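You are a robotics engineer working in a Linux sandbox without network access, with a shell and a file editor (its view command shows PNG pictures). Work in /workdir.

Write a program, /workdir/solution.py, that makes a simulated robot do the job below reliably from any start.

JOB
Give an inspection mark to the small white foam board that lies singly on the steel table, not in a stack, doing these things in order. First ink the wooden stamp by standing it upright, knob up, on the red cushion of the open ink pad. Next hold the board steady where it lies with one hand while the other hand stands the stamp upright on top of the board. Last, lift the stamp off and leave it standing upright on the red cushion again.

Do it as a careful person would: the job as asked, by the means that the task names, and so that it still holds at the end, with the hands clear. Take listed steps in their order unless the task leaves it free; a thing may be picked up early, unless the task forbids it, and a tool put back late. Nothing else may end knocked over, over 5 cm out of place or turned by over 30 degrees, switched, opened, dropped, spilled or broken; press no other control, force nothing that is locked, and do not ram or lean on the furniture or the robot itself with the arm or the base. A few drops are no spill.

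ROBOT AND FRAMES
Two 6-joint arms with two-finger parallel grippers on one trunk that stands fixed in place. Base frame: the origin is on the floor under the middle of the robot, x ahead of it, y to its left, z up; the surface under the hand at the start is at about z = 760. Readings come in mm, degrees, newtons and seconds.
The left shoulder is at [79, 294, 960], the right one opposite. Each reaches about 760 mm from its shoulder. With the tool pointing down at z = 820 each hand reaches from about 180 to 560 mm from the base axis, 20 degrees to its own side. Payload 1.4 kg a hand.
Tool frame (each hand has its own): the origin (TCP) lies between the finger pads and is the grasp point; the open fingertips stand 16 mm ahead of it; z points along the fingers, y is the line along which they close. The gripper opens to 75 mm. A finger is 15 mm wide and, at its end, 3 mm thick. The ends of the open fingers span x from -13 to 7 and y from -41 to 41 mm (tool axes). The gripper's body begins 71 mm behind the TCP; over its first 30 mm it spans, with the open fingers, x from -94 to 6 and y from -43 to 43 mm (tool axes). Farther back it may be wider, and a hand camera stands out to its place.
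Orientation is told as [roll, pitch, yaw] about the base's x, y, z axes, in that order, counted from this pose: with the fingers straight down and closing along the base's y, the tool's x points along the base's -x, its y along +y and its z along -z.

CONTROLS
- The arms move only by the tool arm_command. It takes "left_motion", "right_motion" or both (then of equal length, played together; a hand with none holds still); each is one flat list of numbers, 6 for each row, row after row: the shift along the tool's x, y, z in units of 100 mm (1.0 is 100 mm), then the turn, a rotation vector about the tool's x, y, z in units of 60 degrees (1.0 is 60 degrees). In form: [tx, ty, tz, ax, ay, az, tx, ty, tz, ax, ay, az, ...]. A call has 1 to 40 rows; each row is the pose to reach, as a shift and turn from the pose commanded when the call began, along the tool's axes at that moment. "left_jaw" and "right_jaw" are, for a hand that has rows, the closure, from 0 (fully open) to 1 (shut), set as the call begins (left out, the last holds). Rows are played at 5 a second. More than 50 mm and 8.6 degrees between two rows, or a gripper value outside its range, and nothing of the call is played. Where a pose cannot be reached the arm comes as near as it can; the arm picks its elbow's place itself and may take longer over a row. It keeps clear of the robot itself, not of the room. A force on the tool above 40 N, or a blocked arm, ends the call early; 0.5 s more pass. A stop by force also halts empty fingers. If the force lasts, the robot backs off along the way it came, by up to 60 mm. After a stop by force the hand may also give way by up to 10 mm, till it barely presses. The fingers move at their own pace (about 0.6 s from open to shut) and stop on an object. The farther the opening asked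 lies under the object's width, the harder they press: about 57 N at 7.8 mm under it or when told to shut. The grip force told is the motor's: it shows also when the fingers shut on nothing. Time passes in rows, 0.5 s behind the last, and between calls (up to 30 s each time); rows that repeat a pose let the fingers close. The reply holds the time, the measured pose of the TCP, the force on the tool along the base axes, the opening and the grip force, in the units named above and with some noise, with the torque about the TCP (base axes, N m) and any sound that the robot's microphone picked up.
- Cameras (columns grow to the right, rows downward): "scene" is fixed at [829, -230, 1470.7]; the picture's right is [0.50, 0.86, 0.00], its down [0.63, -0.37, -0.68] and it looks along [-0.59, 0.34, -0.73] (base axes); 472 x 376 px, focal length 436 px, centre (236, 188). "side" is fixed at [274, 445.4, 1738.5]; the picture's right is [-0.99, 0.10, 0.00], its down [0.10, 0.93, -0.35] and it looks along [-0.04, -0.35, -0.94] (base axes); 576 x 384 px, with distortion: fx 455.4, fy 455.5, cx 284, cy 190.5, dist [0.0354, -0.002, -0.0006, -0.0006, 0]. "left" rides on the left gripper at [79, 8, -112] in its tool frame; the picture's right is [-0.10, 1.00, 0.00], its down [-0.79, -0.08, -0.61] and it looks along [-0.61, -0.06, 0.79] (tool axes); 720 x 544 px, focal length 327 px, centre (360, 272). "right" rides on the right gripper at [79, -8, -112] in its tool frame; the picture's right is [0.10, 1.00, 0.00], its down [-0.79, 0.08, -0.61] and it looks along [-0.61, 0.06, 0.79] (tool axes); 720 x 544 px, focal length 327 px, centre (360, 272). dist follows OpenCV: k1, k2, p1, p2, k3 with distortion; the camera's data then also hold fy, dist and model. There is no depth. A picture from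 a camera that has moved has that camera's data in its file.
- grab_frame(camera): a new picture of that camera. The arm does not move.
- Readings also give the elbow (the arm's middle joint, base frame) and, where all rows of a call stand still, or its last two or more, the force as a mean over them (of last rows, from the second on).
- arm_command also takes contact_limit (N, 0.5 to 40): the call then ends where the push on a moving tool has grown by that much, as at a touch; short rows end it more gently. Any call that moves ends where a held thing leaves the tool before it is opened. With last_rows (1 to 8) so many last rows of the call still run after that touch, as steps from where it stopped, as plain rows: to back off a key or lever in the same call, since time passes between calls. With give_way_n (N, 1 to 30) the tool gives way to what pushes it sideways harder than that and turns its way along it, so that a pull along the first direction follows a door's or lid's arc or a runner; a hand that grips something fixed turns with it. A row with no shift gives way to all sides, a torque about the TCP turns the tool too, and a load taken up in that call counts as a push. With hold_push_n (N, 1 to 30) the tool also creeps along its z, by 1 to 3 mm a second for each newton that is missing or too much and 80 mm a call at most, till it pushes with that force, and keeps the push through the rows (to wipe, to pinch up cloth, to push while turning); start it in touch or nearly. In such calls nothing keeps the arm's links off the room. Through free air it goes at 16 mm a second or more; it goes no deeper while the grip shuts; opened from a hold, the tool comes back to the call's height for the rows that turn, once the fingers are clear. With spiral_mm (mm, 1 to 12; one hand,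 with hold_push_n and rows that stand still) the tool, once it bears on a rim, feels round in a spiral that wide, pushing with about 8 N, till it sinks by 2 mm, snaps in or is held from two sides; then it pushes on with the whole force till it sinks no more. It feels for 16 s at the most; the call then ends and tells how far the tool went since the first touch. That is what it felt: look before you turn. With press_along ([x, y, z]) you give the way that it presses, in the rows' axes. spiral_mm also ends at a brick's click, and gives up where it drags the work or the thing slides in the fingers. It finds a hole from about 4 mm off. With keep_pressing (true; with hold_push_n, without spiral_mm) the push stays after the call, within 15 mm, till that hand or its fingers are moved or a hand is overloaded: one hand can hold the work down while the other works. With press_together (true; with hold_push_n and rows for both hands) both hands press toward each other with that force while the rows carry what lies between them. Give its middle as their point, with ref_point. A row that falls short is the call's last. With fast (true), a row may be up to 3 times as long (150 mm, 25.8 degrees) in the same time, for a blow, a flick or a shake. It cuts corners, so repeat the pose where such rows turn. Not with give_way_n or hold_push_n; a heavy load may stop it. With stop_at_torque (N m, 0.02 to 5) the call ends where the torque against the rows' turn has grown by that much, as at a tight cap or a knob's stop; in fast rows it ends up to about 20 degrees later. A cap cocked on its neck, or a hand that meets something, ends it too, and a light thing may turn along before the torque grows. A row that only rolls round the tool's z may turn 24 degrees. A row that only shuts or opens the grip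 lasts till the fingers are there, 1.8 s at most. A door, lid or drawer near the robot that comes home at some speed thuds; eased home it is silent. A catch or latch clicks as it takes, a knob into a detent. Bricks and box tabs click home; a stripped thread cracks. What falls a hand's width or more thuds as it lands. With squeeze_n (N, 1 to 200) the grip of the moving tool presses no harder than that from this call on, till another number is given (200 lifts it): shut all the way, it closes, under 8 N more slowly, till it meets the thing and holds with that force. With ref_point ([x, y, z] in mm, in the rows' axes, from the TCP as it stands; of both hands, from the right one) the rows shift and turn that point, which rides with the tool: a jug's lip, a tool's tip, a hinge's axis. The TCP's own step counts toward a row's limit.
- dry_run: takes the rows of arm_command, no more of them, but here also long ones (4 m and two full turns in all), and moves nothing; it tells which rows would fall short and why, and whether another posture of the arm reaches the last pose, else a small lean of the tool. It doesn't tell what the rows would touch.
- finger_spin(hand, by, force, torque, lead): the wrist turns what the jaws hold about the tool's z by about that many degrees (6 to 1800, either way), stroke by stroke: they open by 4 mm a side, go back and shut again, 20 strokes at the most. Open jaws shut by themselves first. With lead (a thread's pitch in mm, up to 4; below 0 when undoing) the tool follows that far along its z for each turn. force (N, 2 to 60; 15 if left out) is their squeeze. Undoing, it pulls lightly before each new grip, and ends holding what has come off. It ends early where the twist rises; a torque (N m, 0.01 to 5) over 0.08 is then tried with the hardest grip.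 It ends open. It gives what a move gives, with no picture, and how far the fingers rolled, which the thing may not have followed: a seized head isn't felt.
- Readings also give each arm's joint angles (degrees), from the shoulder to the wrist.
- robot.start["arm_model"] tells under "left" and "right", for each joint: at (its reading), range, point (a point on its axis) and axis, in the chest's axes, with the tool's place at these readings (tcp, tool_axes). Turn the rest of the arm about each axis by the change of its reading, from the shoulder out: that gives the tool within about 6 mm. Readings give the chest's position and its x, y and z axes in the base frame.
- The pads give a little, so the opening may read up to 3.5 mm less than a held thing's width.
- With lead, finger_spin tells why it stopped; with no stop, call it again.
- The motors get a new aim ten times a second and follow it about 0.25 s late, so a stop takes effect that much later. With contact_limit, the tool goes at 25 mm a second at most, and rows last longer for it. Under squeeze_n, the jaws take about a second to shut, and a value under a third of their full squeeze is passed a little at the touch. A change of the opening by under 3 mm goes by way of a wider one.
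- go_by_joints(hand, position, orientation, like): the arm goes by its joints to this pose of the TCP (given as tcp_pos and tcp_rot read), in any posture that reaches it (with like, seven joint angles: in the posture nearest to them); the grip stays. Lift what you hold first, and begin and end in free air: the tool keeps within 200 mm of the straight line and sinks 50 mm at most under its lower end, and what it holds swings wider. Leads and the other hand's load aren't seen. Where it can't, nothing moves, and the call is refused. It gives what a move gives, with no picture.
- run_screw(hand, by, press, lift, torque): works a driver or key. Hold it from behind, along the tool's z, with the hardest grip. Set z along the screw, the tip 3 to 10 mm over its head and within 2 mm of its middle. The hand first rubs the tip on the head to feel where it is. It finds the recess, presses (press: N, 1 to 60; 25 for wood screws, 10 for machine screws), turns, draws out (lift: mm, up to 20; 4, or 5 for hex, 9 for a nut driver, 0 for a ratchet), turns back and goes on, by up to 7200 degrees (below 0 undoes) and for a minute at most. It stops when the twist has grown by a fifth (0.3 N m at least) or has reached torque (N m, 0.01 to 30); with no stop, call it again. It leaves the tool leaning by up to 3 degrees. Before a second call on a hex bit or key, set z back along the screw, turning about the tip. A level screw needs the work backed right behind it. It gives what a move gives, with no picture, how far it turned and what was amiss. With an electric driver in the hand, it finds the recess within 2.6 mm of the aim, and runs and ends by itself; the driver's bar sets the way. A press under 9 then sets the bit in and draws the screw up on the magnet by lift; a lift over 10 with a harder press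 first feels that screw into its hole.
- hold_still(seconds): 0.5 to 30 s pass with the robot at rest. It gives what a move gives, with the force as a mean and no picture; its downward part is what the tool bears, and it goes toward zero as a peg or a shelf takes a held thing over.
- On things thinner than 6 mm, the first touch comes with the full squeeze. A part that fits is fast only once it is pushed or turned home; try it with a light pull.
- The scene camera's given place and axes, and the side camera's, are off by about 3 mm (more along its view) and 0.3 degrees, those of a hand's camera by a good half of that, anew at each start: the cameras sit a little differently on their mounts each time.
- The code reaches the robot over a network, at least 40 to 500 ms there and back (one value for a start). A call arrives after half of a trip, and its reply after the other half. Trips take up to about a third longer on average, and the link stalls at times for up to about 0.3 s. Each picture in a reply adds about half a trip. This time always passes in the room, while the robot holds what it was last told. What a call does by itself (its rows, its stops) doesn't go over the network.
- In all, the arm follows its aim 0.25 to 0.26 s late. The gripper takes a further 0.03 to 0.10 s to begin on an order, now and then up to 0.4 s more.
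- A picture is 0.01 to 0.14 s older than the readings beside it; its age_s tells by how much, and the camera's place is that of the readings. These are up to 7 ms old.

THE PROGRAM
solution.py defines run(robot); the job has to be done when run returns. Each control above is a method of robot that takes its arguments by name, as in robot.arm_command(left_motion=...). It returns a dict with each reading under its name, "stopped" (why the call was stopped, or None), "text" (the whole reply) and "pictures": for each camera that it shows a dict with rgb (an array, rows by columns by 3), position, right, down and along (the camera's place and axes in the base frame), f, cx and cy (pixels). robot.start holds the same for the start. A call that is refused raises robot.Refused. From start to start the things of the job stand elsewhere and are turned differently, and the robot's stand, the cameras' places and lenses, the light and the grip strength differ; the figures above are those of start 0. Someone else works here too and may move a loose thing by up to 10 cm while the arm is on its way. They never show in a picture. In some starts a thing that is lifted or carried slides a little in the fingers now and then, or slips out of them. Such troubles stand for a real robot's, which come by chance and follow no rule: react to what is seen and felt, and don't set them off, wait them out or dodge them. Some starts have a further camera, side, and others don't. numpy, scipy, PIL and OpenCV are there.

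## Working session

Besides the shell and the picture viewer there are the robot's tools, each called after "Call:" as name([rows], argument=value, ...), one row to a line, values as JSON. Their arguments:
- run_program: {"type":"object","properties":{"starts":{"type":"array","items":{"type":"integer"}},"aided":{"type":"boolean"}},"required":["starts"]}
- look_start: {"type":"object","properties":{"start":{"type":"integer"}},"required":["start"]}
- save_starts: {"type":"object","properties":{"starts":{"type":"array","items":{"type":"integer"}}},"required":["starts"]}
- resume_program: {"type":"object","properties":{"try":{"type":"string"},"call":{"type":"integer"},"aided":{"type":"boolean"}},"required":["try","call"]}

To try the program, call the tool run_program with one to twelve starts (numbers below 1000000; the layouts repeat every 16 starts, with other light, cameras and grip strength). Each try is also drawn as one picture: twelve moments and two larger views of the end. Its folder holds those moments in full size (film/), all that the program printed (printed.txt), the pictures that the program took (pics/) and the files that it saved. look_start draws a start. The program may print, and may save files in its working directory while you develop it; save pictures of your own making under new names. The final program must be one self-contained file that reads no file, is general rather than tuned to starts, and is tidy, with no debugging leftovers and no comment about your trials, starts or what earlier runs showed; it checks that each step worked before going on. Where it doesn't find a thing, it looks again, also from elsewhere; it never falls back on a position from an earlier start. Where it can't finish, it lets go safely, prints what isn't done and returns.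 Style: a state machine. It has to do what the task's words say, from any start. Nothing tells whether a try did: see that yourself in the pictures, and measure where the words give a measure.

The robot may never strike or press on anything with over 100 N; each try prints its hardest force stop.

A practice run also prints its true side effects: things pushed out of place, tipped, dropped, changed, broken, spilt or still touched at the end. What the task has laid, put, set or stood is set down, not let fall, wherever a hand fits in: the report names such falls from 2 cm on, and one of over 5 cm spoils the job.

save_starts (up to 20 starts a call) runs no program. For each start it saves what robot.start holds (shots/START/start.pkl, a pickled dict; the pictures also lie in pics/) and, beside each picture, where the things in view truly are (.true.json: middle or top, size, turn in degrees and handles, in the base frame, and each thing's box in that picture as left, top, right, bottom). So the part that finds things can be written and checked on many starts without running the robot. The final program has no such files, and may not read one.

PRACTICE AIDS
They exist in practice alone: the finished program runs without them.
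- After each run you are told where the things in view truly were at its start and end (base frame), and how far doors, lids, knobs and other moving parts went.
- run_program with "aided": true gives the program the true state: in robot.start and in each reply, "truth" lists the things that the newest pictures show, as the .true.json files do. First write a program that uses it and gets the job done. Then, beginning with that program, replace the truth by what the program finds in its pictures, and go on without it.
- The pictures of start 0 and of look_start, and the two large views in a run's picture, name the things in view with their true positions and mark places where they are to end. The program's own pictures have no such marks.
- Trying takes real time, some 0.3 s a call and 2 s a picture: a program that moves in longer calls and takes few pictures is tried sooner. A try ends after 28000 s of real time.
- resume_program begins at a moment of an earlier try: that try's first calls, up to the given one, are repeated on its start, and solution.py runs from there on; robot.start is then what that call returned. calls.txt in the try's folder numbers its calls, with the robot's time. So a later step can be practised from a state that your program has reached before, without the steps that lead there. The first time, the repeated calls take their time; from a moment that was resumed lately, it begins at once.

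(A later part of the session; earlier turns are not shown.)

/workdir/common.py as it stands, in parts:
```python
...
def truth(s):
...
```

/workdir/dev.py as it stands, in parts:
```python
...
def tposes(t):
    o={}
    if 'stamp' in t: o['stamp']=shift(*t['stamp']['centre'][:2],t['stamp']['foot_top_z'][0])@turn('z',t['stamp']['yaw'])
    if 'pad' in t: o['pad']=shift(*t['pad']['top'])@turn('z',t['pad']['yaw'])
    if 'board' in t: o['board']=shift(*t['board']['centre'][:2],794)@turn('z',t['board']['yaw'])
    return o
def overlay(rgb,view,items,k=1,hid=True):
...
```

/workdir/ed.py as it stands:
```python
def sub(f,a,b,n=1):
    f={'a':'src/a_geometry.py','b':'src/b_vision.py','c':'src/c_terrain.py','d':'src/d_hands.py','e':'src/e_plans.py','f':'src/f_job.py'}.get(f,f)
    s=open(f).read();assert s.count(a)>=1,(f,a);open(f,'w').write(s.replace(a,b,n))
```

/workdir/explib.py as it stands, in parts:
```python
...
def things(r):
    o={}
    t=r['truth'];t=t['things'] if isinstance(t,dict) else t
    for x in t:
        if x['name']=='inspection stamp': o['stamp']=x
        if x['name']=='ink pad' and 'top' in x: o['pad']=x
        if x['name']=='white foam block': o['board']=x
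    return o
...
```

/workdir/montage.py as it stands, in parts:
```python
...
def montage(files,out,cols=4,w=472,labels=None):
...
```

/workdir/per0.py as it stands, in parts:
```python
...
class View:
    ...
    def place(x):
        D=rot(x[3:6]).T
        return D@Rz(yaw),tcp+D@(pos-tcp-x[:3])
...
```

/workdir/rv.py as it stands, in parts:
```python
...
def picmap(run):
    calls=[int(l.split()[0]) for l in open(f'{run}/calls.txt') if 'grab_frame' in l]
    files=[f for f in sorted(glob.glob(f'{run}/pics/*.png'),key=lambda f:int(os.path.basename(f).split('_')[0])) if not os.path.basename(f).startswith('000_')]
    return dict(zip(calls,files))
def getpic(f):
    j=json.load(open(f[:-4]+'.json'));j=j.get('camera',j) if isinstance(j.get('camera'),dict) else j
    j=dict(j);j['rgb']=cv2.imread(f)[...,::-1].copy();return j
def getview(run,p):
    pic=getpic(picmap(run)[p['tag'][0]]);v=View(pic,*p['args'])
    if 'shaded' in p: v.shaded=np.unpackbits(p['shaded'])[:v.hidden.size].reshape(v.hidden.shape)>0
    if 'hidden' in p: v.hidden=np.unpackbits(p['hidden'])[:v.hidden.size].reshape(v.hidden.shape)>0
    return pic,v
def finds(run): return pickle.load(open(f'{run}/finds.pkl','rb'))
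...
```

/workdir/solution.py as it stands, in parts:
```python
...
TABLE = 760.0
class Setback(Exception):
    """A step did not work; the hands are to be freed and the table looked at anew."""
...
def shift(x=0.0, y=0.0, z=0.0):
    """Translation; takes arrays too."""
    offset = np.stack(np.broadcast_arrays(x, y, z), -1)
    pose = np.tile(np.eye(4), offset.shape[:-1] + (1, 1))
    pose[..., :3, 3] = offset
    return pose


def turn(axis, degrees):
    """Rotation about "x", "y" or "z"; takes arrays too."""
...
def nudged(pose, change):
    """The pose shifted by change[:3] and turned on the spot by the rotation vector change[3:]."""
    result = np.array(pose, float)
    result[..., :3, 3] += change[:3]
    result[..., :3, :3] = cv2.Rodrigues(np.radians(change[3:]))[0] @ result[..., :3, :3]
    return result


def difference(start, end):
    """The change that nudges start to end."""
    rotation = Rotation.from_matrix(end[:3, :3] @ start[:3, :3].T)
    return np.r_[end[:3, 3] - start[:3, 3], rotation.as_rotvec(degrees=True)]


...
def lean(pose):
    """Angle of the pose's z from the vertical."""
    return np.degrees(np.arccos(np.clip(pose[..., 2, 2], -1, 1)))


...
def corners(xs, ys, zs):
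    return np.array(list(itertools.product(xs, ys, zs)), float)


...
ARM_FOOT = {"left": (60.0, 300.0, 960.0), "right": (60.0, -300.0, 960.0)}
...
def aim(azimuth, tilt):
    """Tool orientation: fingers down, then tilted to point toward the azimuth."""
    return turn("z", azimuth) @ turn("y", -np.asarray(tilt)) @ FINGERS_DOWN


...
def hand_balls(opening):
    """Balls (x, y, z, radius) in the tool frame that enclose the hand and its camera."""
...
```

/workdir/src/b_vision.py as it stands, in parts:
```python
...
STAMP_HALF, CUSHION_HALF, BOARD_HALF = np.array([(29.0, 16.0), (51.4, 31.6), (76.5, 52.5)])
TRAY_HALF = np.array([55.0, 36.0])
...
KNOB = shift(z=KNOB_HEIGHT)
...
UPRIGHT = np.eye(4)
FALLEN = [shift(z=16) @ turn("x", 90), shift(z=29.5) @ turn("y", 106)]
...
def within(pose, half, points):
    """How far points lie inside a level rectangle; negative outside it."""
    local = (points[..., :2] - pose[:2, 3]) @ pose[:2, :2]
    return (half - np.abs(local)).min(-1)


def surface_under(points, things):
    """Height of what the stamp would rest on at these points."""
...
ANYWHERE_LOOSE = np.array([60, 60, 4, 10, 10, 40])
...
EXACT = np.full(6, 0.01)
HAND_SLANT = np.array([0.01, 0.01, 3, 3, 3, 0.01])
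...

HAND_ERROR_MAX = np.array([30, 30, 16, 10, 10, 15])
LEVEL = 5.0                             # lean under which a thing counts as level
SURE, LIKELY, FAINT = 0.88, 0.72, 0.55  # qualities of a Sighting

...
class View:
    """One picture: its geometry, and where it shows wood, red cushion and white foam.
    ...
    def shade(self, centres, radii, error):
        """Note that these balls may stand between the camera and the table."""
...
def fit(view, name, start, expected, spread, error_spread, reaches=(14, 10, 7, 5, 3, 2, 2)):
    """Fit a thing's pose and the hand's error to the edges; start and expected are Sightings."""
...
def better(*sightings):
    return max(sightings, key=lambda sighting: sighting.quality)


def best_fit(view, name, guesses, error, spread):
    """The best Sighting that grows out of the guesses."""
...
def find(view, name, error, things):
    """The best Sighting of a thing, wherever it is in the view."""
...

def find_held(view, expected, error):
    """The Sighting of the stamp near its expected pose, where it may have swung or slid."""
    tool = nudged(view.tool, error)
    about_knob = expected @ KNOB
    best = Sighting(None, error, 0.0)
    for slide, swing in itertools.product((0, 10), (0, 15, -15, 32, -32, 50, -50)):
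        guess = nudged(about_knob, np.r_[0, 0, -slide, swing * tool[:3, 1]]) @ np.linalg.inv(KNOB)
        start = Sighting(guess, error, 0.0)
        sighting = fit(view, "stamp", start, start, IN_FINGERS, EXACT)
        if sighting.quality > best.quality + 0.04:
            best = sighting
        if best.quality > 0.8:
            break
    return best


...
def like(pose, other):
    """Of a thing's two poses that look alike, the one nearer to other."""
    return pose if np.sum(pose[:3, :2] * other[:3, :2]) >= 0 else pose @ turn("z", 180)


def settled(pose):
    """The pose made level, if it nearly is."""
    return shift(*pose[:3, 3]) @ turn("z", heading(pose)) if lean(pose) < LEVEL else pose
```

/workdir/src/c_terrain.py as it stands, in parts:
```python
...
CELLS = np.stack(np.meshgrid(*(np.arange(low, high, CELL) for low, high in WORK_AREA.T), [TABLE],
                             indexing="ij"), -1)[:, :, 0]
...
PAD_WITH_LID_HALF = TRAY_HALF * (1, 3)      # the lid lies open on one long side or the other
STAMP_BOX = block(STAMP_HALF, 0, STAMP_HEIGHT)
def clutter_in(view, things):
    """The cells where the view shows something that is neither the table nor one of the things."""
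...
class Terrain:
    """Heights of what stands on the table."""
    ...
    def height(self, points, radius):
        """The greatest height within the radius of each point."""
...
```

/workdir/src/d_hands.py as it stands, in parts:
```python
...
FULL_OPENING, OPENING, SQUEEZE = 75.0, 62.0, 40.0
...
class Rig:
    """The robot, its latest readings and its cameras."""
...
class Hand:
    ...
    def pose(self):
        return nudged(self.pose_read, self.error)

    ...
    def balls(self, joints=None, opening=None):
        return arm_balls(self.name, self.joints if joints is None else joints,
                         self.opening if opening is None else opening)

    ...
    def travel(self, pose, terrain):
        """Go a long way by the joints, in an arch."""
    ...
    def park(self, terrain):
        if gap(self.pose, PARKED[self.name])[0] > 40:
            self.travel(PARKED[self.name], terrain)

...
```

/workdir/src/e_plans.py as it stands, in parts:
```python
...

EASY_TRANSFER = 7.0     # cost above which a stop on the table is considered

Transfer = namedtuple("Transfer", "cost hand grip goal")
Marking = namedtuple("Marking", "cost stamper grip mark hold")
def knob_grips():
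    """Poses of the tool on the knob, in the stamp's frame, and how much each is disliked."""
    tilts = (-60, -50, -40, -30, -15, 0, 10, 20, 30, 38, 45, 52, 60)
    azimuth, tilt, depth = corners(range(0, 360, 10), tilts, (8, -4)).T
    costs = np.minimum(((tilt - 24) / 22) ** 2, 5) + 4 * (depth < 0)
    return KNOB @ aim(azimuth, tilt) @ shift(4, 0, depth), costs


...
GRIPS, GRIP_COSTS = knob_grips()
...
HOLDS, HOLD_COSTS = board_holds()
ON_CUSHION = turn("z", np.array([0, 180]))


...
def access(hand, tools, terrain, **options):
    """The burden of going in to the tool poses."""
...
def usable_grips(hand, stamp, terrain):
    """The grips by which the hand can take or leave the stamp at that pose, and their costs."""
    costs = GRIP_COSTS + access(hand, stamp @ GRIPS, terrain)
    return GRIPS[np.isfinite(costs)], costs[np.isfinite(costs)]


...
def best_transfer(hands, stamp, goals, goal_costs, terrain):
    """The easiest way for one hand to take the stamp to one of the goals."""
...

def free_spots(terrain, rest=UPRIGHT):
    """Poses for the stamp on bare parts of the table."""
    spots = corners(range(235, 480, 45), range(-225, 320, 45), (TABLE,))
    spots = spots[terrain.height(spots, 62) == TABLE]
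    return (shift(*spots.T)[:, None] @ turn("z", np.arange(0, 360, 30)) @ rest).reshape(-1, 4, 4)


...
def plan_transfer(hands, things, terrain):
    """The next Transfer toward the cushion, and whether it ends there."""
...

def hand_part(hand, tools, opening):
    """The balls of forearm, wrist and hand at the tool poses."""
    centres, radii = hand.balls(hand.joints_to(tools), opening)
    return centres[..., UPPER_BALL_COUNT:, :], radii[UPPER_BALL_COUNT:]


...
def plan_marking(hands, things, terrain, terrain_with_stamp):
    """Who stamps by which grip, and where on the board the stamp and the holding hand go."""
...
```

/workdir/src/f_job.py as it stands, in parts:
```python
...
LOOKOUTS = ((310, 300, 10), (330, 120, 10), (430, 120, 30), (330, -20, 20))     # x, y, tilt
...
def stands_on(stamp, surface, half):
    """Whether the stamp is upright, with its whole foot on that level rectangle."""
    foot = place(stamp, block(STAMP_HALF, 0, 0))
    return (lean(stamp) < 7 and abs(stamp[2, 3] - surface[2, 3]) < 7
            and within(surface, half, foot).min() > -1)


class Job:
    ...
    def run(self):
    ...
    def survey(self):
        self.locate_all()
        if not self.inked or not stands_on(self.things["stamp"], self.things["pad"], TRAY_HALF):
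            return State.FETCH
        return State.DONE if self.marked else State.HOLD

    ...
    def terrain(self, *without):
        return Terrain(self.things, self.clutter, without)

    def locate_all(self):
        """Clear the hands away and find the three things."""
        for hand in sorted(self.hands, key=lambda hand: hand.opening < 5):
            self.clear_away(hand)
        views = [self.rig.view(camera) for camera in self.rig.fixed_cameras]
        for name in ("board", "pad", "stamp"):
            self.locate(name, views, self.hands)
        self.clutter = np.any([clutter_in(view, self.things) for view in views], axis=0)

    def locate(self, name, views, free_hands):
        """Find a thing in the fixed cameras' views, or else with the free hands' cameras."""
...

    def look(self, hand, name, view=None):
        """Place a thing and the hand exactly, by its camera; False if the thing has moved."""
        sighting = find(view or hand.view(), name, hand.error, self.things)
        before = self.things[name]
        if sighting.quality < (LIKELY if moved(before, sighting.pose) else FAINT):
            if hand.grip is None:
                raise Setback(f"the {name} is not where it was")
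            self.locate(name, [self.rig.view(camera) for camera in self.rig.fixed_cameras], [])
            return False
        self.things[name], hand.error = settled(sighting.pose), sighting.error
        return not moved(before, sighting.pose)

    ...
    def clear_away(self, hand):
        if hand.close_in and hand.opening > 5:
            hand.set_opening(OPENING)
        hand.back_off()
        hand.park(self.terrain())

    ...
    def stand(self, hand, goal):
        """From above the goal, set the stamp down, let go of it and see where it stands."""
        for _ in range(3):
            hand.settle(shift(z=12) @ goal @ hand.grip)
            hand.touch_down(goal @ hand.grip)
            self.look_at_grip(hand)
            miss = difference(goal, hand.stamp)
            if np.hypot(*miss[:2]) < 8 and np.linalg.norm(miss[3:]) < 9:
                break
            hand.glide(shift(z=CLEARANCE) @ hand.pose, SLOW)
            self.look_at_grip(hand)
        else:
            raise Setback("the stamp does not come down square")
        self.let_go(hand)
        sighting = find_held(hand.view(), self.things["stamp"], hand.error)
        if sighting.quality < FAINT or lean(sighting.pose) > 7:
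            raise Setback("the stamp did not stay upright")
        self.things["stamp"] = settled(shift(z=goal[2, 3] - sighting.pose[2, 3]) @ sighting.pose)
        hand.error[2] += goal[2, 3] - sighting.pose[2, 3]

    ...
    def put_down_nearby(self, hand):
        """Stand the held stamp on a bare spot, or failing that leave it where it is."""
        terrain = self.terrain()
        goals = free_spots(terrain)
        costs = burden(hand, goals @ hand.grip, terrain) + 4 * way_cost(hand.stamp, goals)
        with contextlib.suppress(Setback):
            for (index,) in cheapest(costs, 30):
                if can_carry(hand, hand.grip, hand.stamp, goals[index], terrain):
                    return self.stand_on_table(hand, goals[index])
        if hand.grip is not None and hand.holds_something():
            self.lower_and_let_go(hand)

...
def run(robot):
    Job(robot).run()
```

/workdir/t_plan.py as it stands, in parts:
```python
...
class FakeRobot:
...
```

```bash
cd /workdir && python - <<'EOF'
from ed import sub
sub('b','''def find_held(view, expected, error):''','''def find_fixed(views, names, things):
    """Sightings of the named things by the fixed cameras, the mean of those that agree."""
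    sightings = {name: [] for name in names}
    for view in views:
        in_this_view = dict(things)
        for name in names:
            sightings[name].append(find(view, name, np.zeros(6), in_this_view))
            if sightings[name][-1].quality >= FAINT:
                in_this_view[name] = settled(sightings[name][-1].pose)
    for name, seen in sightings.items():
        best = better(*seen)
        changes = [difference(best.pose, like(sighting.pose, best.pose))
                   for sighting in seen if sighting.quality >= LIKELY]
        changes = [change for change in changes if (np.abs(change) < CAMERAS_DIFFER).all()]
        if changes:
            best = best._replace(pose=nudged(best.pose, np.mean(changes, 0)))
        sightings[name] = best
    return sightings


def find_held(view, expected, error):''')
sub('b','''HAND_ERROR_MAX = np.array([30, 30, 16, 10, 10, 15])
''','''HAND_ERROR_MAX = np.array([30, 30, 16, 10, 10, 15])
CAMERAS_DIFFER = np.array([30, 30, 3, 3, 3, 15])
''')
s=open('src/f_job.py').read()
a=s.index('    def locate_all(self):');b=s.index('    def look(self, hand, name')
s=s[:a]+'''    def locate(self, names, free_hands):
        """Find the things with the fixed cameras, or else with the free hands' cameras."""
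        views = [self.rig.view(camera) for camera in self.rig.fixed_cameras]
        for name, best in find_fixed(views, names, self.things).items():
            for lookout, hand in itertools.product(LOOKOUTS, free_hands):
                if best.quality < LIKELY:
                    best = better(best, self.look_out(hand, lookout, name))
            if best.quality < FAINT:
                raise Setback(f"the {name} is nowhere to be seen")
            self.things[name] = settled(best.pose)
        return views

    def look_out(self, hand, lookout, name):
        x, y, tilt = lookout
        y *= np.sign(ARM_FOOT[hand.name][1])
        azimuth = np.degrees(np.arctan2(y - ARM_FOOT[hand.name][1], x))
        hand.travel(shift(x, y, 990) @ aim(azimuth, tilt), self.terrain())
        sighting = find(hand.view(), name, hand.error, self.things)
        hand.park(self.terrain())
        return sighting

'''+s[b:]
open('src/f_job.py','w').write(s)
sub('f','''        self.locate_all()
''','''        for hand in sorted(self.hands, key=lambda hand: hand.opening < 5):
            self.clear_away(hand)
        views = self.locate(("board", "pad", "stamp"), self.hands)
        self.clutter = np.any([clutter_in(view, self.things) for view in views], axis=0)
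''')
sub('f','''            self.locate(name, [self.rig.view(camera) for camera in self.rig.fixed_cameras], [])
''','''            self.locate([name], [])
''')
EOF
cat > t_fixed.py <<'EOF'
import sys,os
os.environ['OMP_NUM_THREADS']='1';os.environ['OPENBLAS_NUM_THREADS']='1'
from rv import *
from multiprocessing import Pool
cv2.setNumThreads(1)
N=('board','pad','stamp')
def one(run):
    P=[p for p in finds(run) if p['tag'] and p['tag'][1] in('scene','side')];out=[]
    tags=sorted({p['tag'] for p in P if p['tag'][1]=='scene'})
    for tg in tags:
        p=[p for p in P if p['tag']==tg][0]
        if len(p['truth'])<3: continue
        pic,v=getview(run,p);pm=picmap(run);v2=View(getpic(pm[tg[0]+1]))
        q=[q for q in P if q['tag']==(tg[0]+1,'side')]
        if q: v2=getview(run,q[0])[1]
        T=tposes(p['truth'])
        for key,vs in (('both',[v,v2]),('scene',[v])):
            S=find_fixed(vs,N,p['things'])
            on=stands_on(settled(S['stamp'].pose),settled(S['pad'].pose),TRAY_HALF) if S['stamp'].pose is not None else None
            for n in N:
                e=difference(T[n],like(S[n].pose,T[n])) if S[n].pose is not None else np.full(6,999)
                out.append((key,n,run[5:],tg[0],np.hypot(*e[:2]),abs(e[2]),abs(e[5]),S[n].quality*100))
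            if on!=(T['stamp'][2,3]>770): print('ON wrong',run,tg,key,on,flush=True)
    return out
if __name__=='__main__':
    runs=sorted(sum((glob.glob(f'runs/{p}*') for p in sys.argv[1:]),[]))
    R=sum(Pool(2).map(one,runs),[])
    for k in sorted({r[:2] for r in R}):
        S=[r for r in R if r[:2]==k];A=np.array([r[4:] for r in S])
        print(k,len(A),'xy,z,yaw,q pct 0/50/95/100',*np.percentile(A,[0,50,95,100],axis=0).T,[S[i][2:4] for i in np.argsort(A[:,3])[:2]])
EOF
time python t_fixed.py 012 013 014 017
```

```text
ON wrong runs/014_start14 (98, 'scene') scene False
('both', 'board') 59 xy,z,yaw,q pct 0/50/95/100 [ 0.6  3.2  5.2  6.4] [ 0.0  0.1  0.3  0.4] [ 0.0  0.3  0.6  0.7] [ 98.2  99.4  99.7  99.8] [('012_start3', 5), ('012_start3', 89)]
('both', 'pad') 59 xy,z,yaw,q pct 0/50/95/100 [ 0.1  2.9  6.1  6.4] [ 0.0  0.0  0.2  0.4] [ 0.0  0.2  0.5  0.8] [ 83.4  95.9  98.9  99.4] [('013_start16', 86), ('012_start0', 102)]
('both', 'stamp') 59 xy,z,yaw,q pct 0/50/95/100 [ 0.4  3.1  6.1  6.2] [ 0.0  0.0  0.0  0.0] [ 0.0  0.8  2.7  3.0] [ 89.5  94.0  97.6  99.2] [('013_start12', 5), ('012_start0', 21)]
('scene', 'board') 59 xy,z,yaw,q pct 0/50/95/100 [   0.5    4.0    9.0  396.0] [ 0.0  0.1  0.3  0.4] [  0.0   0.3   0.6  30.2] [ 30.8  99.1  99.5  99.8] [('013_start16', 5), ('013_start16', 86)]
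('scene', 'pad') 59 xy,z,yaw,q pct 0/50/95/100 [  0.3   4.1  10.7  14.6] [ 0.0  0.0  0.2  0.4] [ 0.0  0.2  0.6  0.9] [ 71.4  90.2  98.4  98.8] [('013_start14', 148), ('013_start15', 78)]
('scene', 'stamp') 59 xy,z,yaw,q pct 0/50/95/100 [  0.8   4.6  11.3  13.4] [  0.0   0.0   0.0  14.0] [  0.0   1.2   3.7  20.1] [ 65.1  91.0  94.6  96.1] [('013_start16', 5), ('012_start1', 5)]
real	0m30.183s
user	0m57.252s
sys	0m0.653s
```

```bash
cd /workdir && python - <<'EOF'
from rv import *
ims=[]
for run,c in (('runs/013_start16',5),('runs/014_start14',98),('runs/012_start1',5),('runs/013_start14',148)):
    p=[p for p in finds(run) if p['tag']==(c,'scene')][0];pic,v=getview(run,p)
    S=find_fixed([v],('board','pad','stamp'),p['things']);T=tposes(p['truth'])
    for n,s in S.items(): print(run,n,round(s.quality,2),difference(T[n],like(s.pose,T[n])))
    v.hidden=v.shaded
    ims.append(overlay(pic['rgb'],v,list(S.items()),k=2))
montage(ims,'view/m.png',2,944,[1,2,3,4])
EOF
```

```text
runs/013_start16 board 0.31 [  13.3 -315.4   -0.0   -0.0    0.0  -30.2]
runs/013_start16 pad 0.98 [-4.1  0.8 -0.0  0.0  0.0  0.3]
runs/013_start16 stamp 0.65 [ -4.7   3.0  -0.0  -0.0  -0.0 -20.1]
runs/014_start14 board 0.99 [ 3.6 -1.8  0.2 -0.2  0.2  0.4]
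runs/014_start14 pad 0.76 [ 4.4 -4.0  0.1 -0.0 -0.1  0.1]
runs/014_start14 stamp 0.9 [ -8.5  -3.0 -14.0   0.0   0.0  -0.2]
runs/012_start1 board 1.0 [ 3.4  2.9  0.1  0.2  0.2  0.4]
runs/012_start1 pad 0.98 [ 2.5  4.3 -0.0 -0.1 -0.1  0.0]
runs/012_start1 stamp 0.77 [ 3.1  4.0 -0.0  0.1  0.0 -2.5]
runs/013_start14 board 0.99 [ 3.8 -1.6  0.2 -0.2  0.1  0.3]
runs/013_start14 pad 0.71 [ 4.2 -1.6 -0.1 -0.0 -0.1  0.3]
runs/013_start14 stamp 0.91 [ 6.0 -2.6 -0.0  0.0  0.0  0.2]
```

View /workdir/view/m.png

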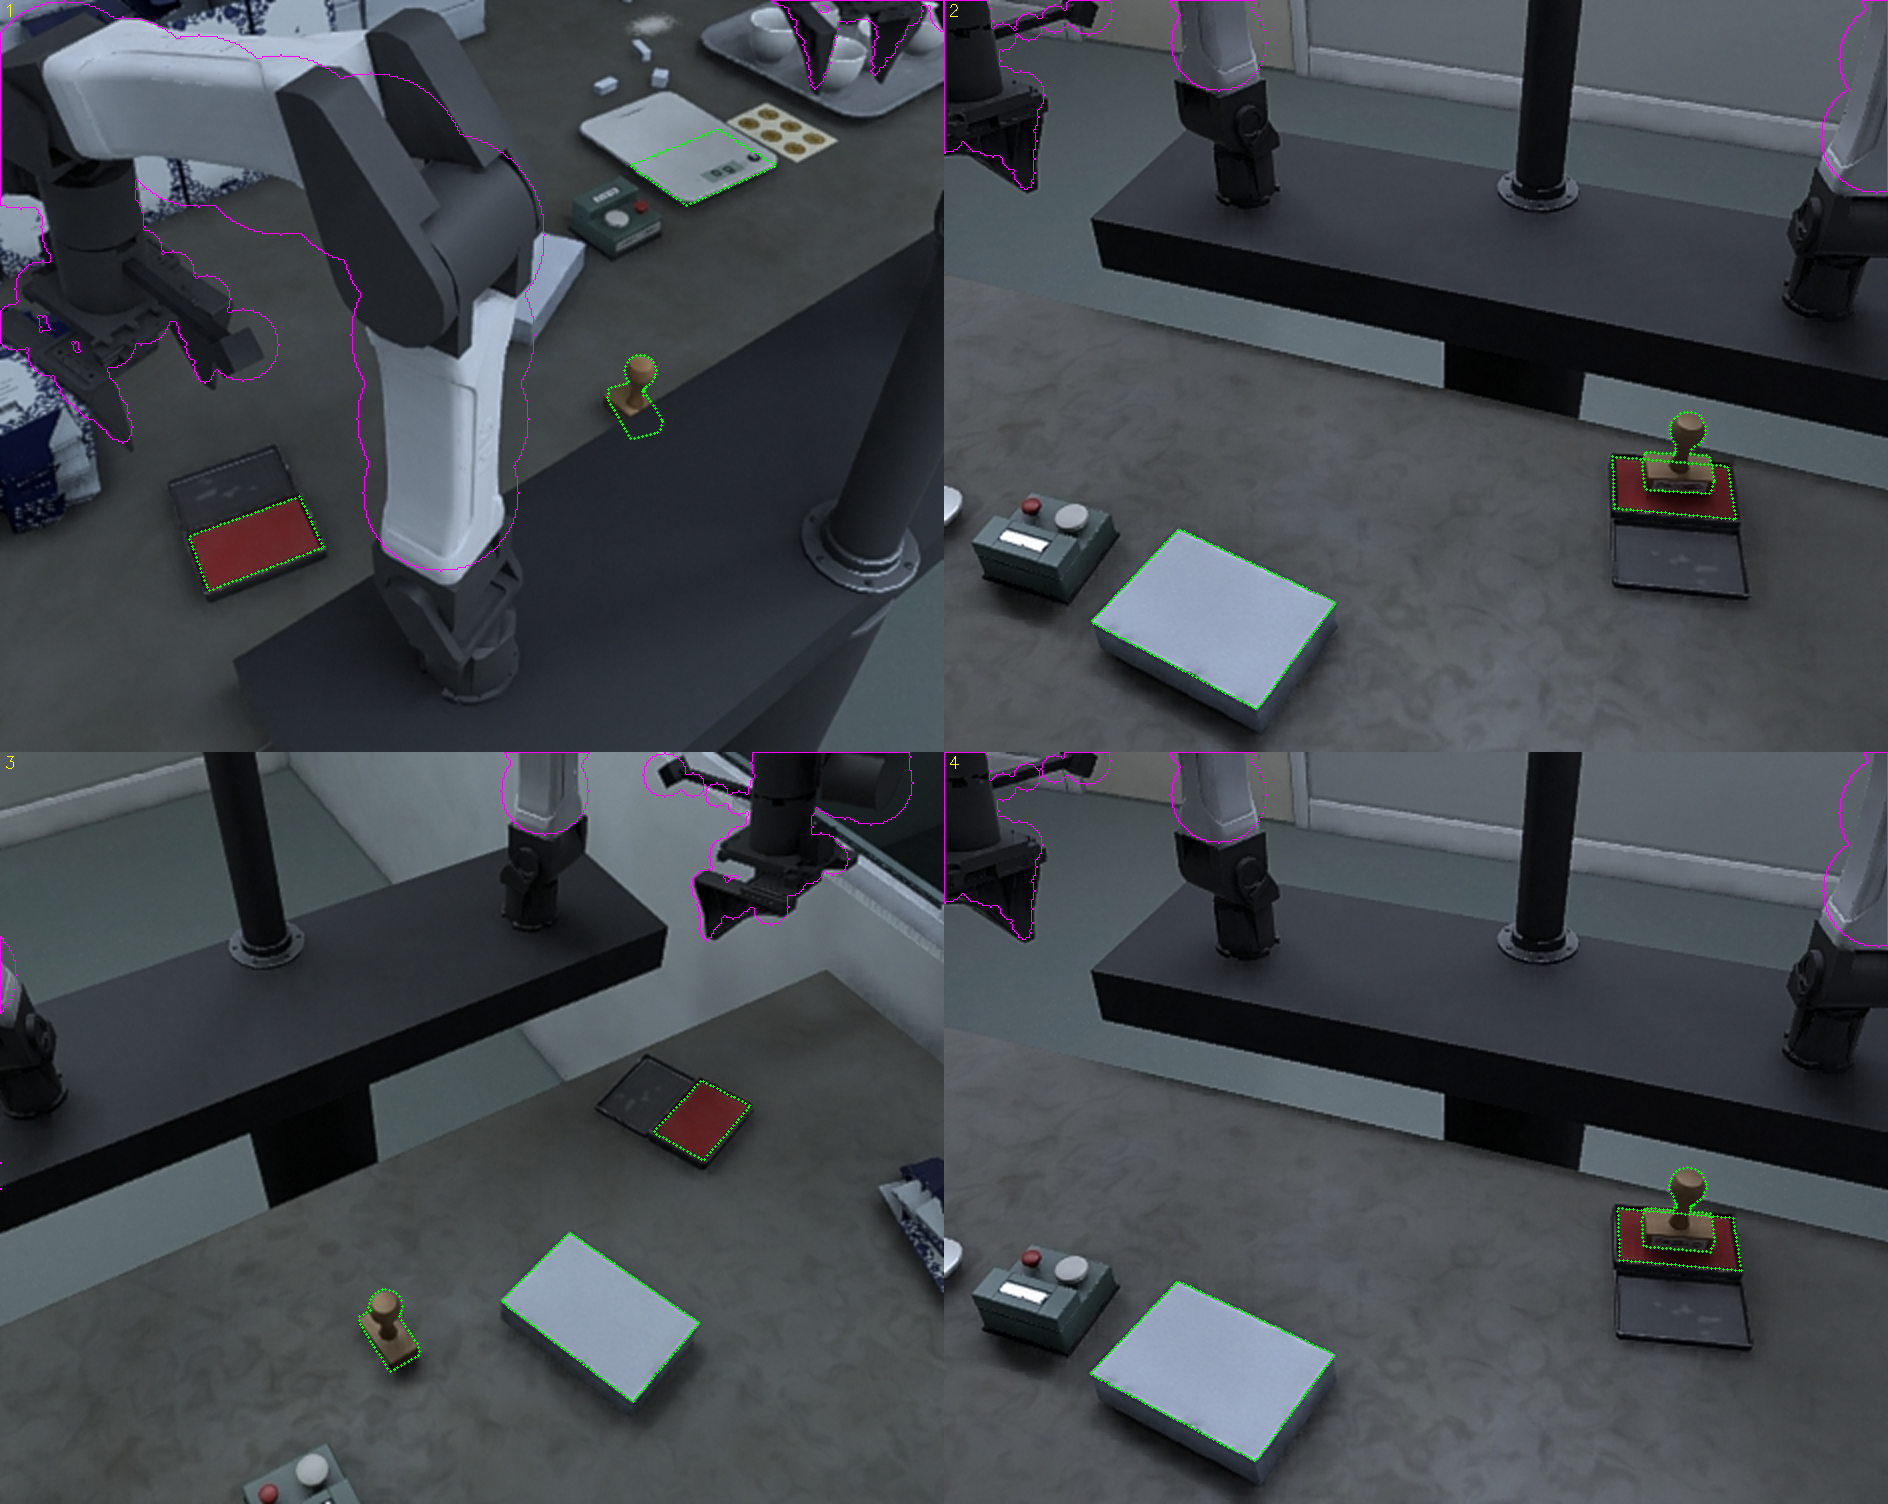

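```bash
cd /workdir && python - <<'EOF'
from ed import sub
sub('b','''def best_fit(view, name, guesses, error, spread):''','''def best_fit(view, name, guesses, error, spread, things):''')
sub('b','''            sighting = fit(view, name, start, start, spread, HAND_SLANT)
            excess = (np.abs(sighting.error) / HAND_ERROR_MAX).max() - 1
            sighting = sighting._replace(quality=sighting.quality - max(excess, 0))
        else:
            sighting = fit(view, name, start, start, spread, EXACT, (5, 4, 3, 2, 2))
        best = better(best, sighting)
''','''            sighting = fit(view, name, start, start, spread, HAND_SLANT)
        else:
            sighting = fit(view, name, start, start, spread, EXACT, (5, 4, 3, 2, 2))
        doubt = max((np.abs(sighting.error) / HAND_ERROR_MAX).max() - 1, 0)
        if name == "stamp" and lean(sighting.pose) < LEVEL:
            foot = sighting.pose[:3, 3]
            doubt += 0.1 * (abs(foot[2] - surface_under(foot, things)) > 7)
        best = better(best, sighting._replace(quality=sighting.quality - doubt))
''')
sub('b','''                    error, spread)
''','''                    error, spread, things)
''')
sub('b','''                         error, ANYWHERE_LOOSE)
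''','''                         error, ANYWHERE_LOOSE, things)
''')
EOF
cat > t_cov.py <<'EOF'
import sys,os
os.environ['OMP_NUM_THREADS']='1';os.environ['OPENBLAS_NUM_THREADS']='1'
from t_plan import *
from multiprocessing import Pool
cv2.setNumThreads(1)
def setup(s):
    rig=Rig(FakeRobot(s));T=tposes(truth(s))
    cl=np.zeros(CELLS.shape[:2],bool)
    for c in ('scene','side'): cl|=clutter_in(rig_view(rig,c),T)
    return rig,T,cl&(((CELLS[...,1]<-150)&(CELLS[...,0]>400))|((CELLS[...,1]>380)&(CELLS[...,0]>450)))
def rig_view(rig,c):
    v=View(rig.readings['pictures'][c])
    for h in rig.hands: v.shade(*h.balls(),np.zeros(6))
    return v
def board(s):
    rig,T,cl=setup(s);rng=np.random.default_rng(s);out=[];B=T['board'];T['stamp']=T['pad']
    for a in range(0,360,60):
        T['board']=shift(95*np.cos(np.radians(a)),95*np.sin(np.radians(a)))@B
        ring=place(T['board'],corners(np.linspace(-76,76,9),np.linspace(-52,52,7),(0,)))
        if (Terrain({'pad':T['pad']},cl).height(ring,1)>TABLE).mean()>0.1: out.append('--');continue
        t=time.time()
        try: m=plan_marking(rig.hands,T,Terrain(T,cl,['stamp']),Terrain(T,cl));out.append(f"{T['board'][:2,3].round().astype(int)}{m.stamper.name[0]}{m.cost:.0f}/{time.time()-t:.0f}s")
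        except Setback: out.append(f"{T['board'][:2,3].round().astype(int)}FAIL")
    print(s,*out,flush=True)
def fallen(s):
    rig,T0,cl=setup(s);rng=np.random.default_rng(s);res=[]
    while len(res)<6:
        T=dict(T0);e=T['stamp'] if rng.random()<.4 else T['board'];u=rng.random()
        p=T['pad'][:2,3]*u+e[:2,3]*(1-u)+rng.normal(0,25,2)
        T['stamp']=shift(*p,TABLE)@turn('z',rng.uniform(0,360))@FALLEN[0]
        if (surface_under(place(T['stamp'],STAMP_BOX),T)>TABLE).any() or p[0]<200: continue
        t=time.time();r=''
        try:
            for i in range(4):
                tr,last=plan_transfer(rig.hands,T,Terrain(T,cl,['stamp']));r+=f'{tr.hand.name[0]}{tr.cost:.0f}{"" if lean(tr.goal)<5 else "L"},';T['stamp']=tr.goal
                if last: break
            else: r+='LOOP'
        except Setback: r+='FAIL'
        res.append(r+f'{time.time()-t:.0f}s')
    print(s,*res,sep='  ',flush=True)
if __name__=='__main__': Pool(2).map(globals()[sys.argv[1]],range(16),1)
EOF
time python t_cov.py board; time timeout 400 python t_cov.py fallen
```

```text
0 [538 -60]l3/1s [ 490   22]l2/3s [ 396   22]l2/6s [348 -60]l2/6s -- --
1 [ 626   86]l4/2s [ 578  168]l3/2s [ 484  168]l3/5s [ 436   86]l3/6s [ 483    4]l3/4s [ 578    4]l4/2s
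2 [ 596   18]l3/2s [ 548  100]l3/3s -- [ 406   18]l2/4s [453 -64]l1/3s [548 -64]l2/1s
4 [ 696   16]l7/0s [ 648   98]l5/1s [ 554   98]l3/3s [ 506   16]l2/4s [554 -66]l3/3s [648 -66]l6/1s
3 [650 -12]l6/1s [ 602   70]l4/1s [ 508   70]l3/5s [460 -12]l3/8s [507 -94]l3/5s [602 -94]l5/3s
5 [570 -54]l5/2s [ 522   28]l2/2s [ 428   28]l2/5s [380 -54]l3/6s [ 427 -136]l2/3s [ 522 -136]l4/3s
6 [ 437    8]l2/6s [ 390   90]l2/8s -- [ 247    8]l2/6s [294 -74]l2/8s [390 -74]l2/7s
7 [ 463   63]l2/5s -- -- [ 273   63]l2/7s [320 -19]l1/6s [416 -19]l2/5s
9 [631 -35]l4/2s [ 584   47]l3/2s [ 488   47]l3/6s -- [ 488 -117]l2/3s [ 584 -117]l3/2s
8 [ 544   26]l3/4s [ 496  108]l3/5s -- [ 354   26]l2/7s [401 -56]l3/7s [496 -56]l2/3s
10 [ 666   50]r9/2s [ 618  132]r5/5s [ 524  132]r2/6s -- [524 -32]r3/6s [618 -32]r4/3s
11 [ 516   15]l2/3s [ 468   97]l3/5s -- [ 326   15]l1/7s [373 -67]l1/6s [468 -67]l1/3s
13 [645  -4]l4/2s [ 598   78]l3/2s [ 502   78]l2/4s [455  -4]l1/4s [502 -86]l1/2s [598 -86]l3/2s
12 [541 -55]l2/1s [ 494   27]l2/4s [ 398   27]l2/6s [351 -55]l1/7s [ 398 -137]l2/3s [ 494 -137]l2/1s
15 [ 591 -132]l4/2s [544 -50]l2/1s [448 -50]l2/3s [ 401 -132]l1/2s -- --
14 [ 626 -106]r12/4s [578 -24]r5/3s [484 -24]l3/5s [ 436 -106]l2/4s -- --
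0  FAIL4s  r11,l0,5s  FAIL4s  l9,l0,3s  l9,l0,4s  l9,l0,4s
1  FAIL5s  r13,l0,5s  l11,l0,5s  r11,l0,4s  r11,l0,5s  l11,l0,5s
3  r12,l0,4s  FAIL4s  FAIL4s  FAIL4s  FAIL4s  FAIL4s
2  r8,5s  FAIL4s  l8,l0,5s  FAIL5s  r9,5s  FAIL5s
5  l10,l0,3s  r11,l0,3s  l10,l0,4s  r13,l0,4s  r8,l0,3s  l8,l0,4s
4  FAIL4s  FAIL5s  FAIL5s  FAIL5s  FAIL6s  l10,5s
6  FAIL1s  FAIL1s  FAIL1s  FAIL1s  FAIL2s  FAIL1s
7  r8,3s  FAIL3s  FAIL3s  FAIL3s  FAIL2s  r7,2s
8  r8,3s  FAIL3s  FAIL3s  FAIL2s  FAIL2s  FAIL3s
9  FAIL4s  FAIL4s  r11,5s  FAIL5s  FAIL4s  FAIL4s
10  r11,l0,5s  r9,r0,6s  FAIL6s  r11,6s  FAIL6s  r11,l0,5s
11  FAIL2s  FAIL3s  r11,l0,3s  FAIL2s  FAIL3s  FAIL3s
12  FAIL3s  l9,3s  FAIL3s  FAIL3s  FAIL3s  FAIL3s
13  l11,l0,5s  FAIL3s  FAIL4s  FAIL4s  FAIL4s  FAIL4s
14  r7,l0,4s  r7,l0,5s  l8,l0,4s  FAIL5s  r8,r0,4s  r11,l0,4s
15  r11,l0,5s  r13,l0,5s  FAIL5s  FAIL4s  r8,l0,4s  l8,4s
real	2m39.762s
user	5m8.182s
sys	0m0.868s

real	3m9.617s
user	4m31.907s
sys	1m17.972s
```

```bash
cd /workdir && python - <<'EOF'
from ed import sub
sub('e','''    tilts = (-60, -50, -40, -30, -15, 0, 10, 20, 30, 38, 45, 52, 60)
''','''    tilts = (-90, -60, -50, -40, -30, -15, 0, 10, 20, 30, 38, 45, 52, 60, 90)
''')
sub('e','''ON_CUSHION = turn("z", np.array([0, 180]))
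''','''EITHER_WAY = turn("z", np.array([0, 180]))
''')
s=open('src/e_plans.py').read()
a=s.index('def free_spots');b=s.index('def hand_part')
s=s[:a]+'''def rest_like(stamp):
    """Of the ways that the stamp can rest on the table, the nearest to this pose."""
    rests = [UPRIGHT] + [rest @ way for rest in FALLEN for way in EITHER_WAY]
    return max(rests, key=lambda rest: rest[2, :3] @ stamp[2, :3])


def free_spots(terrain, rest):
    """Poses for the stamp, resting that way, on bare parts of the table."""
    spots = corners(range(235, 480, 45), range(-225, 320, 45), (TABLE,))
    spots = spots[terrain.height(spots, 62) == TABLE]
    middle = place(rest, STAMP_BOX).mean(0)
    turns = turn("z", np.arange(0, 360, 30)) @ shift(-middle[0], -middle[1]) @ rest
    return (shift(*spots.T)[:, None] @ turns).reshape(-1, 4, 4)


def way_cost(start, goals):
    return np.linalg.norm(goals[:, :2, 3] - start[:2, 3], axis=1) / 200


def best_relay(hands, stamp, rest, targets, terrain):
    """The easiest Transfer to a bare spot from which the stamp can go on to one of the targets."""
    spots, balls = free_spots(terrain, rest), hand_balls(OPENING)
    above_table = (place(rest @ GRIPS, balls[:, :3])[..., 2] > balls[:, 3]).all(1)
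    grips, onward = GRIPS[above_table], np.full(len(spots), np.inf)
    for hand in hands:
        costs = access(hand, targets[:, None] @ grips, terrain).min(0, initial=np.inf)
        for grip, cost in zip(grips, costs + GRIP_COSTS[above_table]):
            if cost < AWKWARD_TRANSFER:
                onward = np.minimum(onward, cost + access(hand, spots @ grip, terrain))
    spots, onward = spots[onward < AWKWARD_TRANSFER], onward[onward < AWKWARD_TRANSFER]
    return best_transfer(hands, stamp, spots, onward + way_cost(stamp, spots), terrain)


def plan_transfer(hands, things, terrain):
    """The next Transfer toward the cushion, and whether it ends there."""
    stamp, cushion = things["stamp"], things["pad"] @ EITHER_WAY
    direct = best_transfer(hands, stamp, cushion, np.zeros(2), terrain)
    if direct.cost < EASY_TRANSFER:
        return direct, True
    relay = best_relay(hands, stamp, UPRIGHT, cushion, terrain)
    if direct.hand and direct.cost < relay.cost + 2:
        return direct, True
    if not relay.hand:
        upright_spots = free_spots(terrain, UPRIGHT)[::5]
        relay = best_relay(hands, stamp, rest_like(stamp), upright_spots, terrain)
    if not relay.hand:
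        raise Setback("no hand can take the stamp where it lies")
    return relay, False


'''+s[b:]
open('src/e_plans.py','w').write(s)
sub('e','''EASY_TRANSFER = 7.0     # cost above which a stop on the table is considered
''','''EASY_TRANSFER = 7.0         # cost above which a stop on the table is considered
AWKWARD_TRANSFER = 27.0     # cost above which a stop leads nowhere
''')
sub('f','''        goals = free_spots(terrain)
''','''        goals = free_spots(terrain, rest_like(hand.stamp))
''')
sub('f','''        if sighting.quality < FAINT or lean(sighting.pose) > 7:
            raise Setback("the stamp did not stay upright")
''','''        if sighting.quality < FAINT or lean(sighting.pose @ np.linalg.inv(goal)) > 8:
            raise Setback("the stamp did not stay as it was set down")
''')
EOF
time timeout 560 python t_cov.py fallen
```

```text
0  FAIL7s  r11,l0,8s  FAIL7s  l9,l0,7s  l9,l0,6s  l9,l0,5s
1  l20L,l7,16s  r13,l0,8s  l11,l0,8s  r11,l0,7s  r11,l0,7s  l11,l0,9s
2  r8,7s  FAIL8s  l8,l0,9s  FAIL8s  r9,7s  FAIL8s
3  r12,l0,9s  FAIL7s  FAIL6s  FAIL8s  l19L,r7,14s  FAIL8s
4  FAIL7s  FAIL8s  FAIL10s  FAIL8s  r19L,r7,18s  l10,8s
5  l10,l0,6s  r11,l0,6s  l9,l0,7s  r13,l0,6s  r8,l0,6s  l8,l0,5s
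6  FAIL4s  l20L,l8,l0,9s  FAIL5s  FAIL5s  FAIL5s  FAIL4s
7  r8,5s  FAIL6s  FAIL6s  FAIL7s  r20L,r7,12s  r7,5s
8  r8,7s  l20L,l8,l0,11s  l21L,l8,l0,12s  FAIL6s  l20L,l8,l0,14s  r20L,r7,14s
9  FAIL8s  FAIL8s  r11,10s  r39L,r8,r0,21s  r20L,r8,17s  FAIL9s
11  FAIL7s  FAIL7s  r11,l0,6s  r20L,r7,12s  FAIL6s  FAIL7s
10  r11,l0,12s  r9,r0,12s  r19L,r8,r0,23s  r11,12s  r20L,r7,l0,26s  r11,l0,12s
12  r19L,l7,14s  l9,7s  FAIL7s  FAIL7s  l19L,l7,12s  FAIL6s
13  l11,l0,9s  FAIL8s  FAIL8s  FAIL8s  FAIL8s  FAIL7s
14  r7,l0,8s  r7,l0,7s  l8,l0,7s  r19L,l7,l0,16s  r8,l0,8s  r11,l0,8s
15  r11,l0,8s  r13,l0,8s  FAIL8s  FAIL8s  r8,l0,6s  l8,8s
real	7m17.135s
user	13m51.077s
sys	0m1.044s
```

```bash
cd /workdir && cat > t_cov2.py <<'EOF'
from t_cov import *
for s in (3,6,13):
    rig,T0,cl=setup(s);rng=np.random.default_rng(s);n=0
    while n<6:
        T=dict(T0);e=T['stamp'] if rng.random()<.4 else T['board'];u=rng.random()
        p=T['pad'][:2,3]*u+e[:2,3]*(1-u)+rng.normal(0,25,2)
        T['stamp']=shift(*p,TABLE)@turn('z',rng.uniform(0,360))@FALLEN[0]
        if (surface_under(place(T['stamp'],STAMP_BOX),T)>TABLE).any() or p[0]<200: continue
        n+=1;ter=Terrain(T,cl,['stamp']);k=(T['stamp']@KNOB)[:3,3]
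        flat=Terrain({},cl&False)
        print(s,k,'knob to tray',-within(T['pad'],TRAY_HALF,k).round(),'lid',-within(T['pad'],PAD_WITH_LID_HALF,k).round(),'board',-within(T['board'],BOARD_HALF,k).round(),[len(usable_grips(h,T['stamp'],ter)[0]) for h in rig.hands],[len(usable_grips(h,T['stamp'],flat)[0]) for h in rig.hands],len(free_spots(ter,FALLEN[0]))//12)
EOF
python t_cov2.py
```

```text
3 [369.1  -1.6 776.0] knob to tray 142.0 lid 70.0 board 106.0 [1, 5] [1, 9] 38
3 [ 236.9   96.3  776.0] knob to tray 47.0 lid -4.0 board 259.0 [0, 0] [1, 1] 38
3 [ 537.1   83.4  776.0] knob to tray 195.0 lid 195.0 board 35.0 [0, 0] [0, 0] 38
3 [ 359.3   89.1  776.0] knob to tray 52.0 lid 17.0 board 139.0 [0, 0] [3, 7] 38
3 [ 384.4   50.7  776.0] knob to tray 90.0 lid 43.0 board 104.0 [1, 1] [1, 1] 38
3 [ 469.7   57.3  776.0] knob to tray 128.0 lid 128.0 board 24.0 [0, 0] [0, 0] 38
6 [ 201.6  113.4  776.0] knob to tray 112.0 lid 40.0 board 96.0 [0, 0] [1, 1] 18
6 [ 381.0  132.9  776.0] knob to tray 83.0 lid 83.0 board 60.0 [1, 0] [1, 1] 18
6 [ 246.0  178.9  776.0] knob to tray 36.0 lid -36.0 board 115.0 [0, 0] [1, 0] 18
6 [ 245.0  127.9  776.0] knob to tray 70.0 lid -2.0 board 78.0 [0, 0] [1, 1] 18
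6 [ 292.2  170.3  776.0] knob to tray 7.0 lid -4.0 board 77.0 [0, 0] [8, 0] 18
6 [ 273.0   94.9  776.0] knob to tray 72.0 lid 39.0 board 34.0 [0, 0] [2, 1] 18
13 [ 399.8   93.6  776.0] knob to tray 53.0 lid 53.0 board 101.0 [4, 3] [4, 3] 40
13 [ 436.8   57.9  776.0] knob to tray 85.0 lid 85.0 board 50.0 [0, 0] [9, 0] 40
13 [ 450.9  121.1  776.0] knob to tray 21.0 lid 21.0 board 80.0 [0, 0] [4, 0] 40
13 [ 473.2  162.5  776.0] knob to tray 27.0 lid -23.0 board 89.0 [0, 0] [3, 0] 40
13 [ 522.7  182.7  776.0] knob to tray 74.0 lid 2.0 board 73.0 [0, 0] [1, 0] 40
13 [ 389.1  132.7  776.0] knob to tray 16.0 lid 16.0 board 135.0 [0, 0] [9, 0] 40
```

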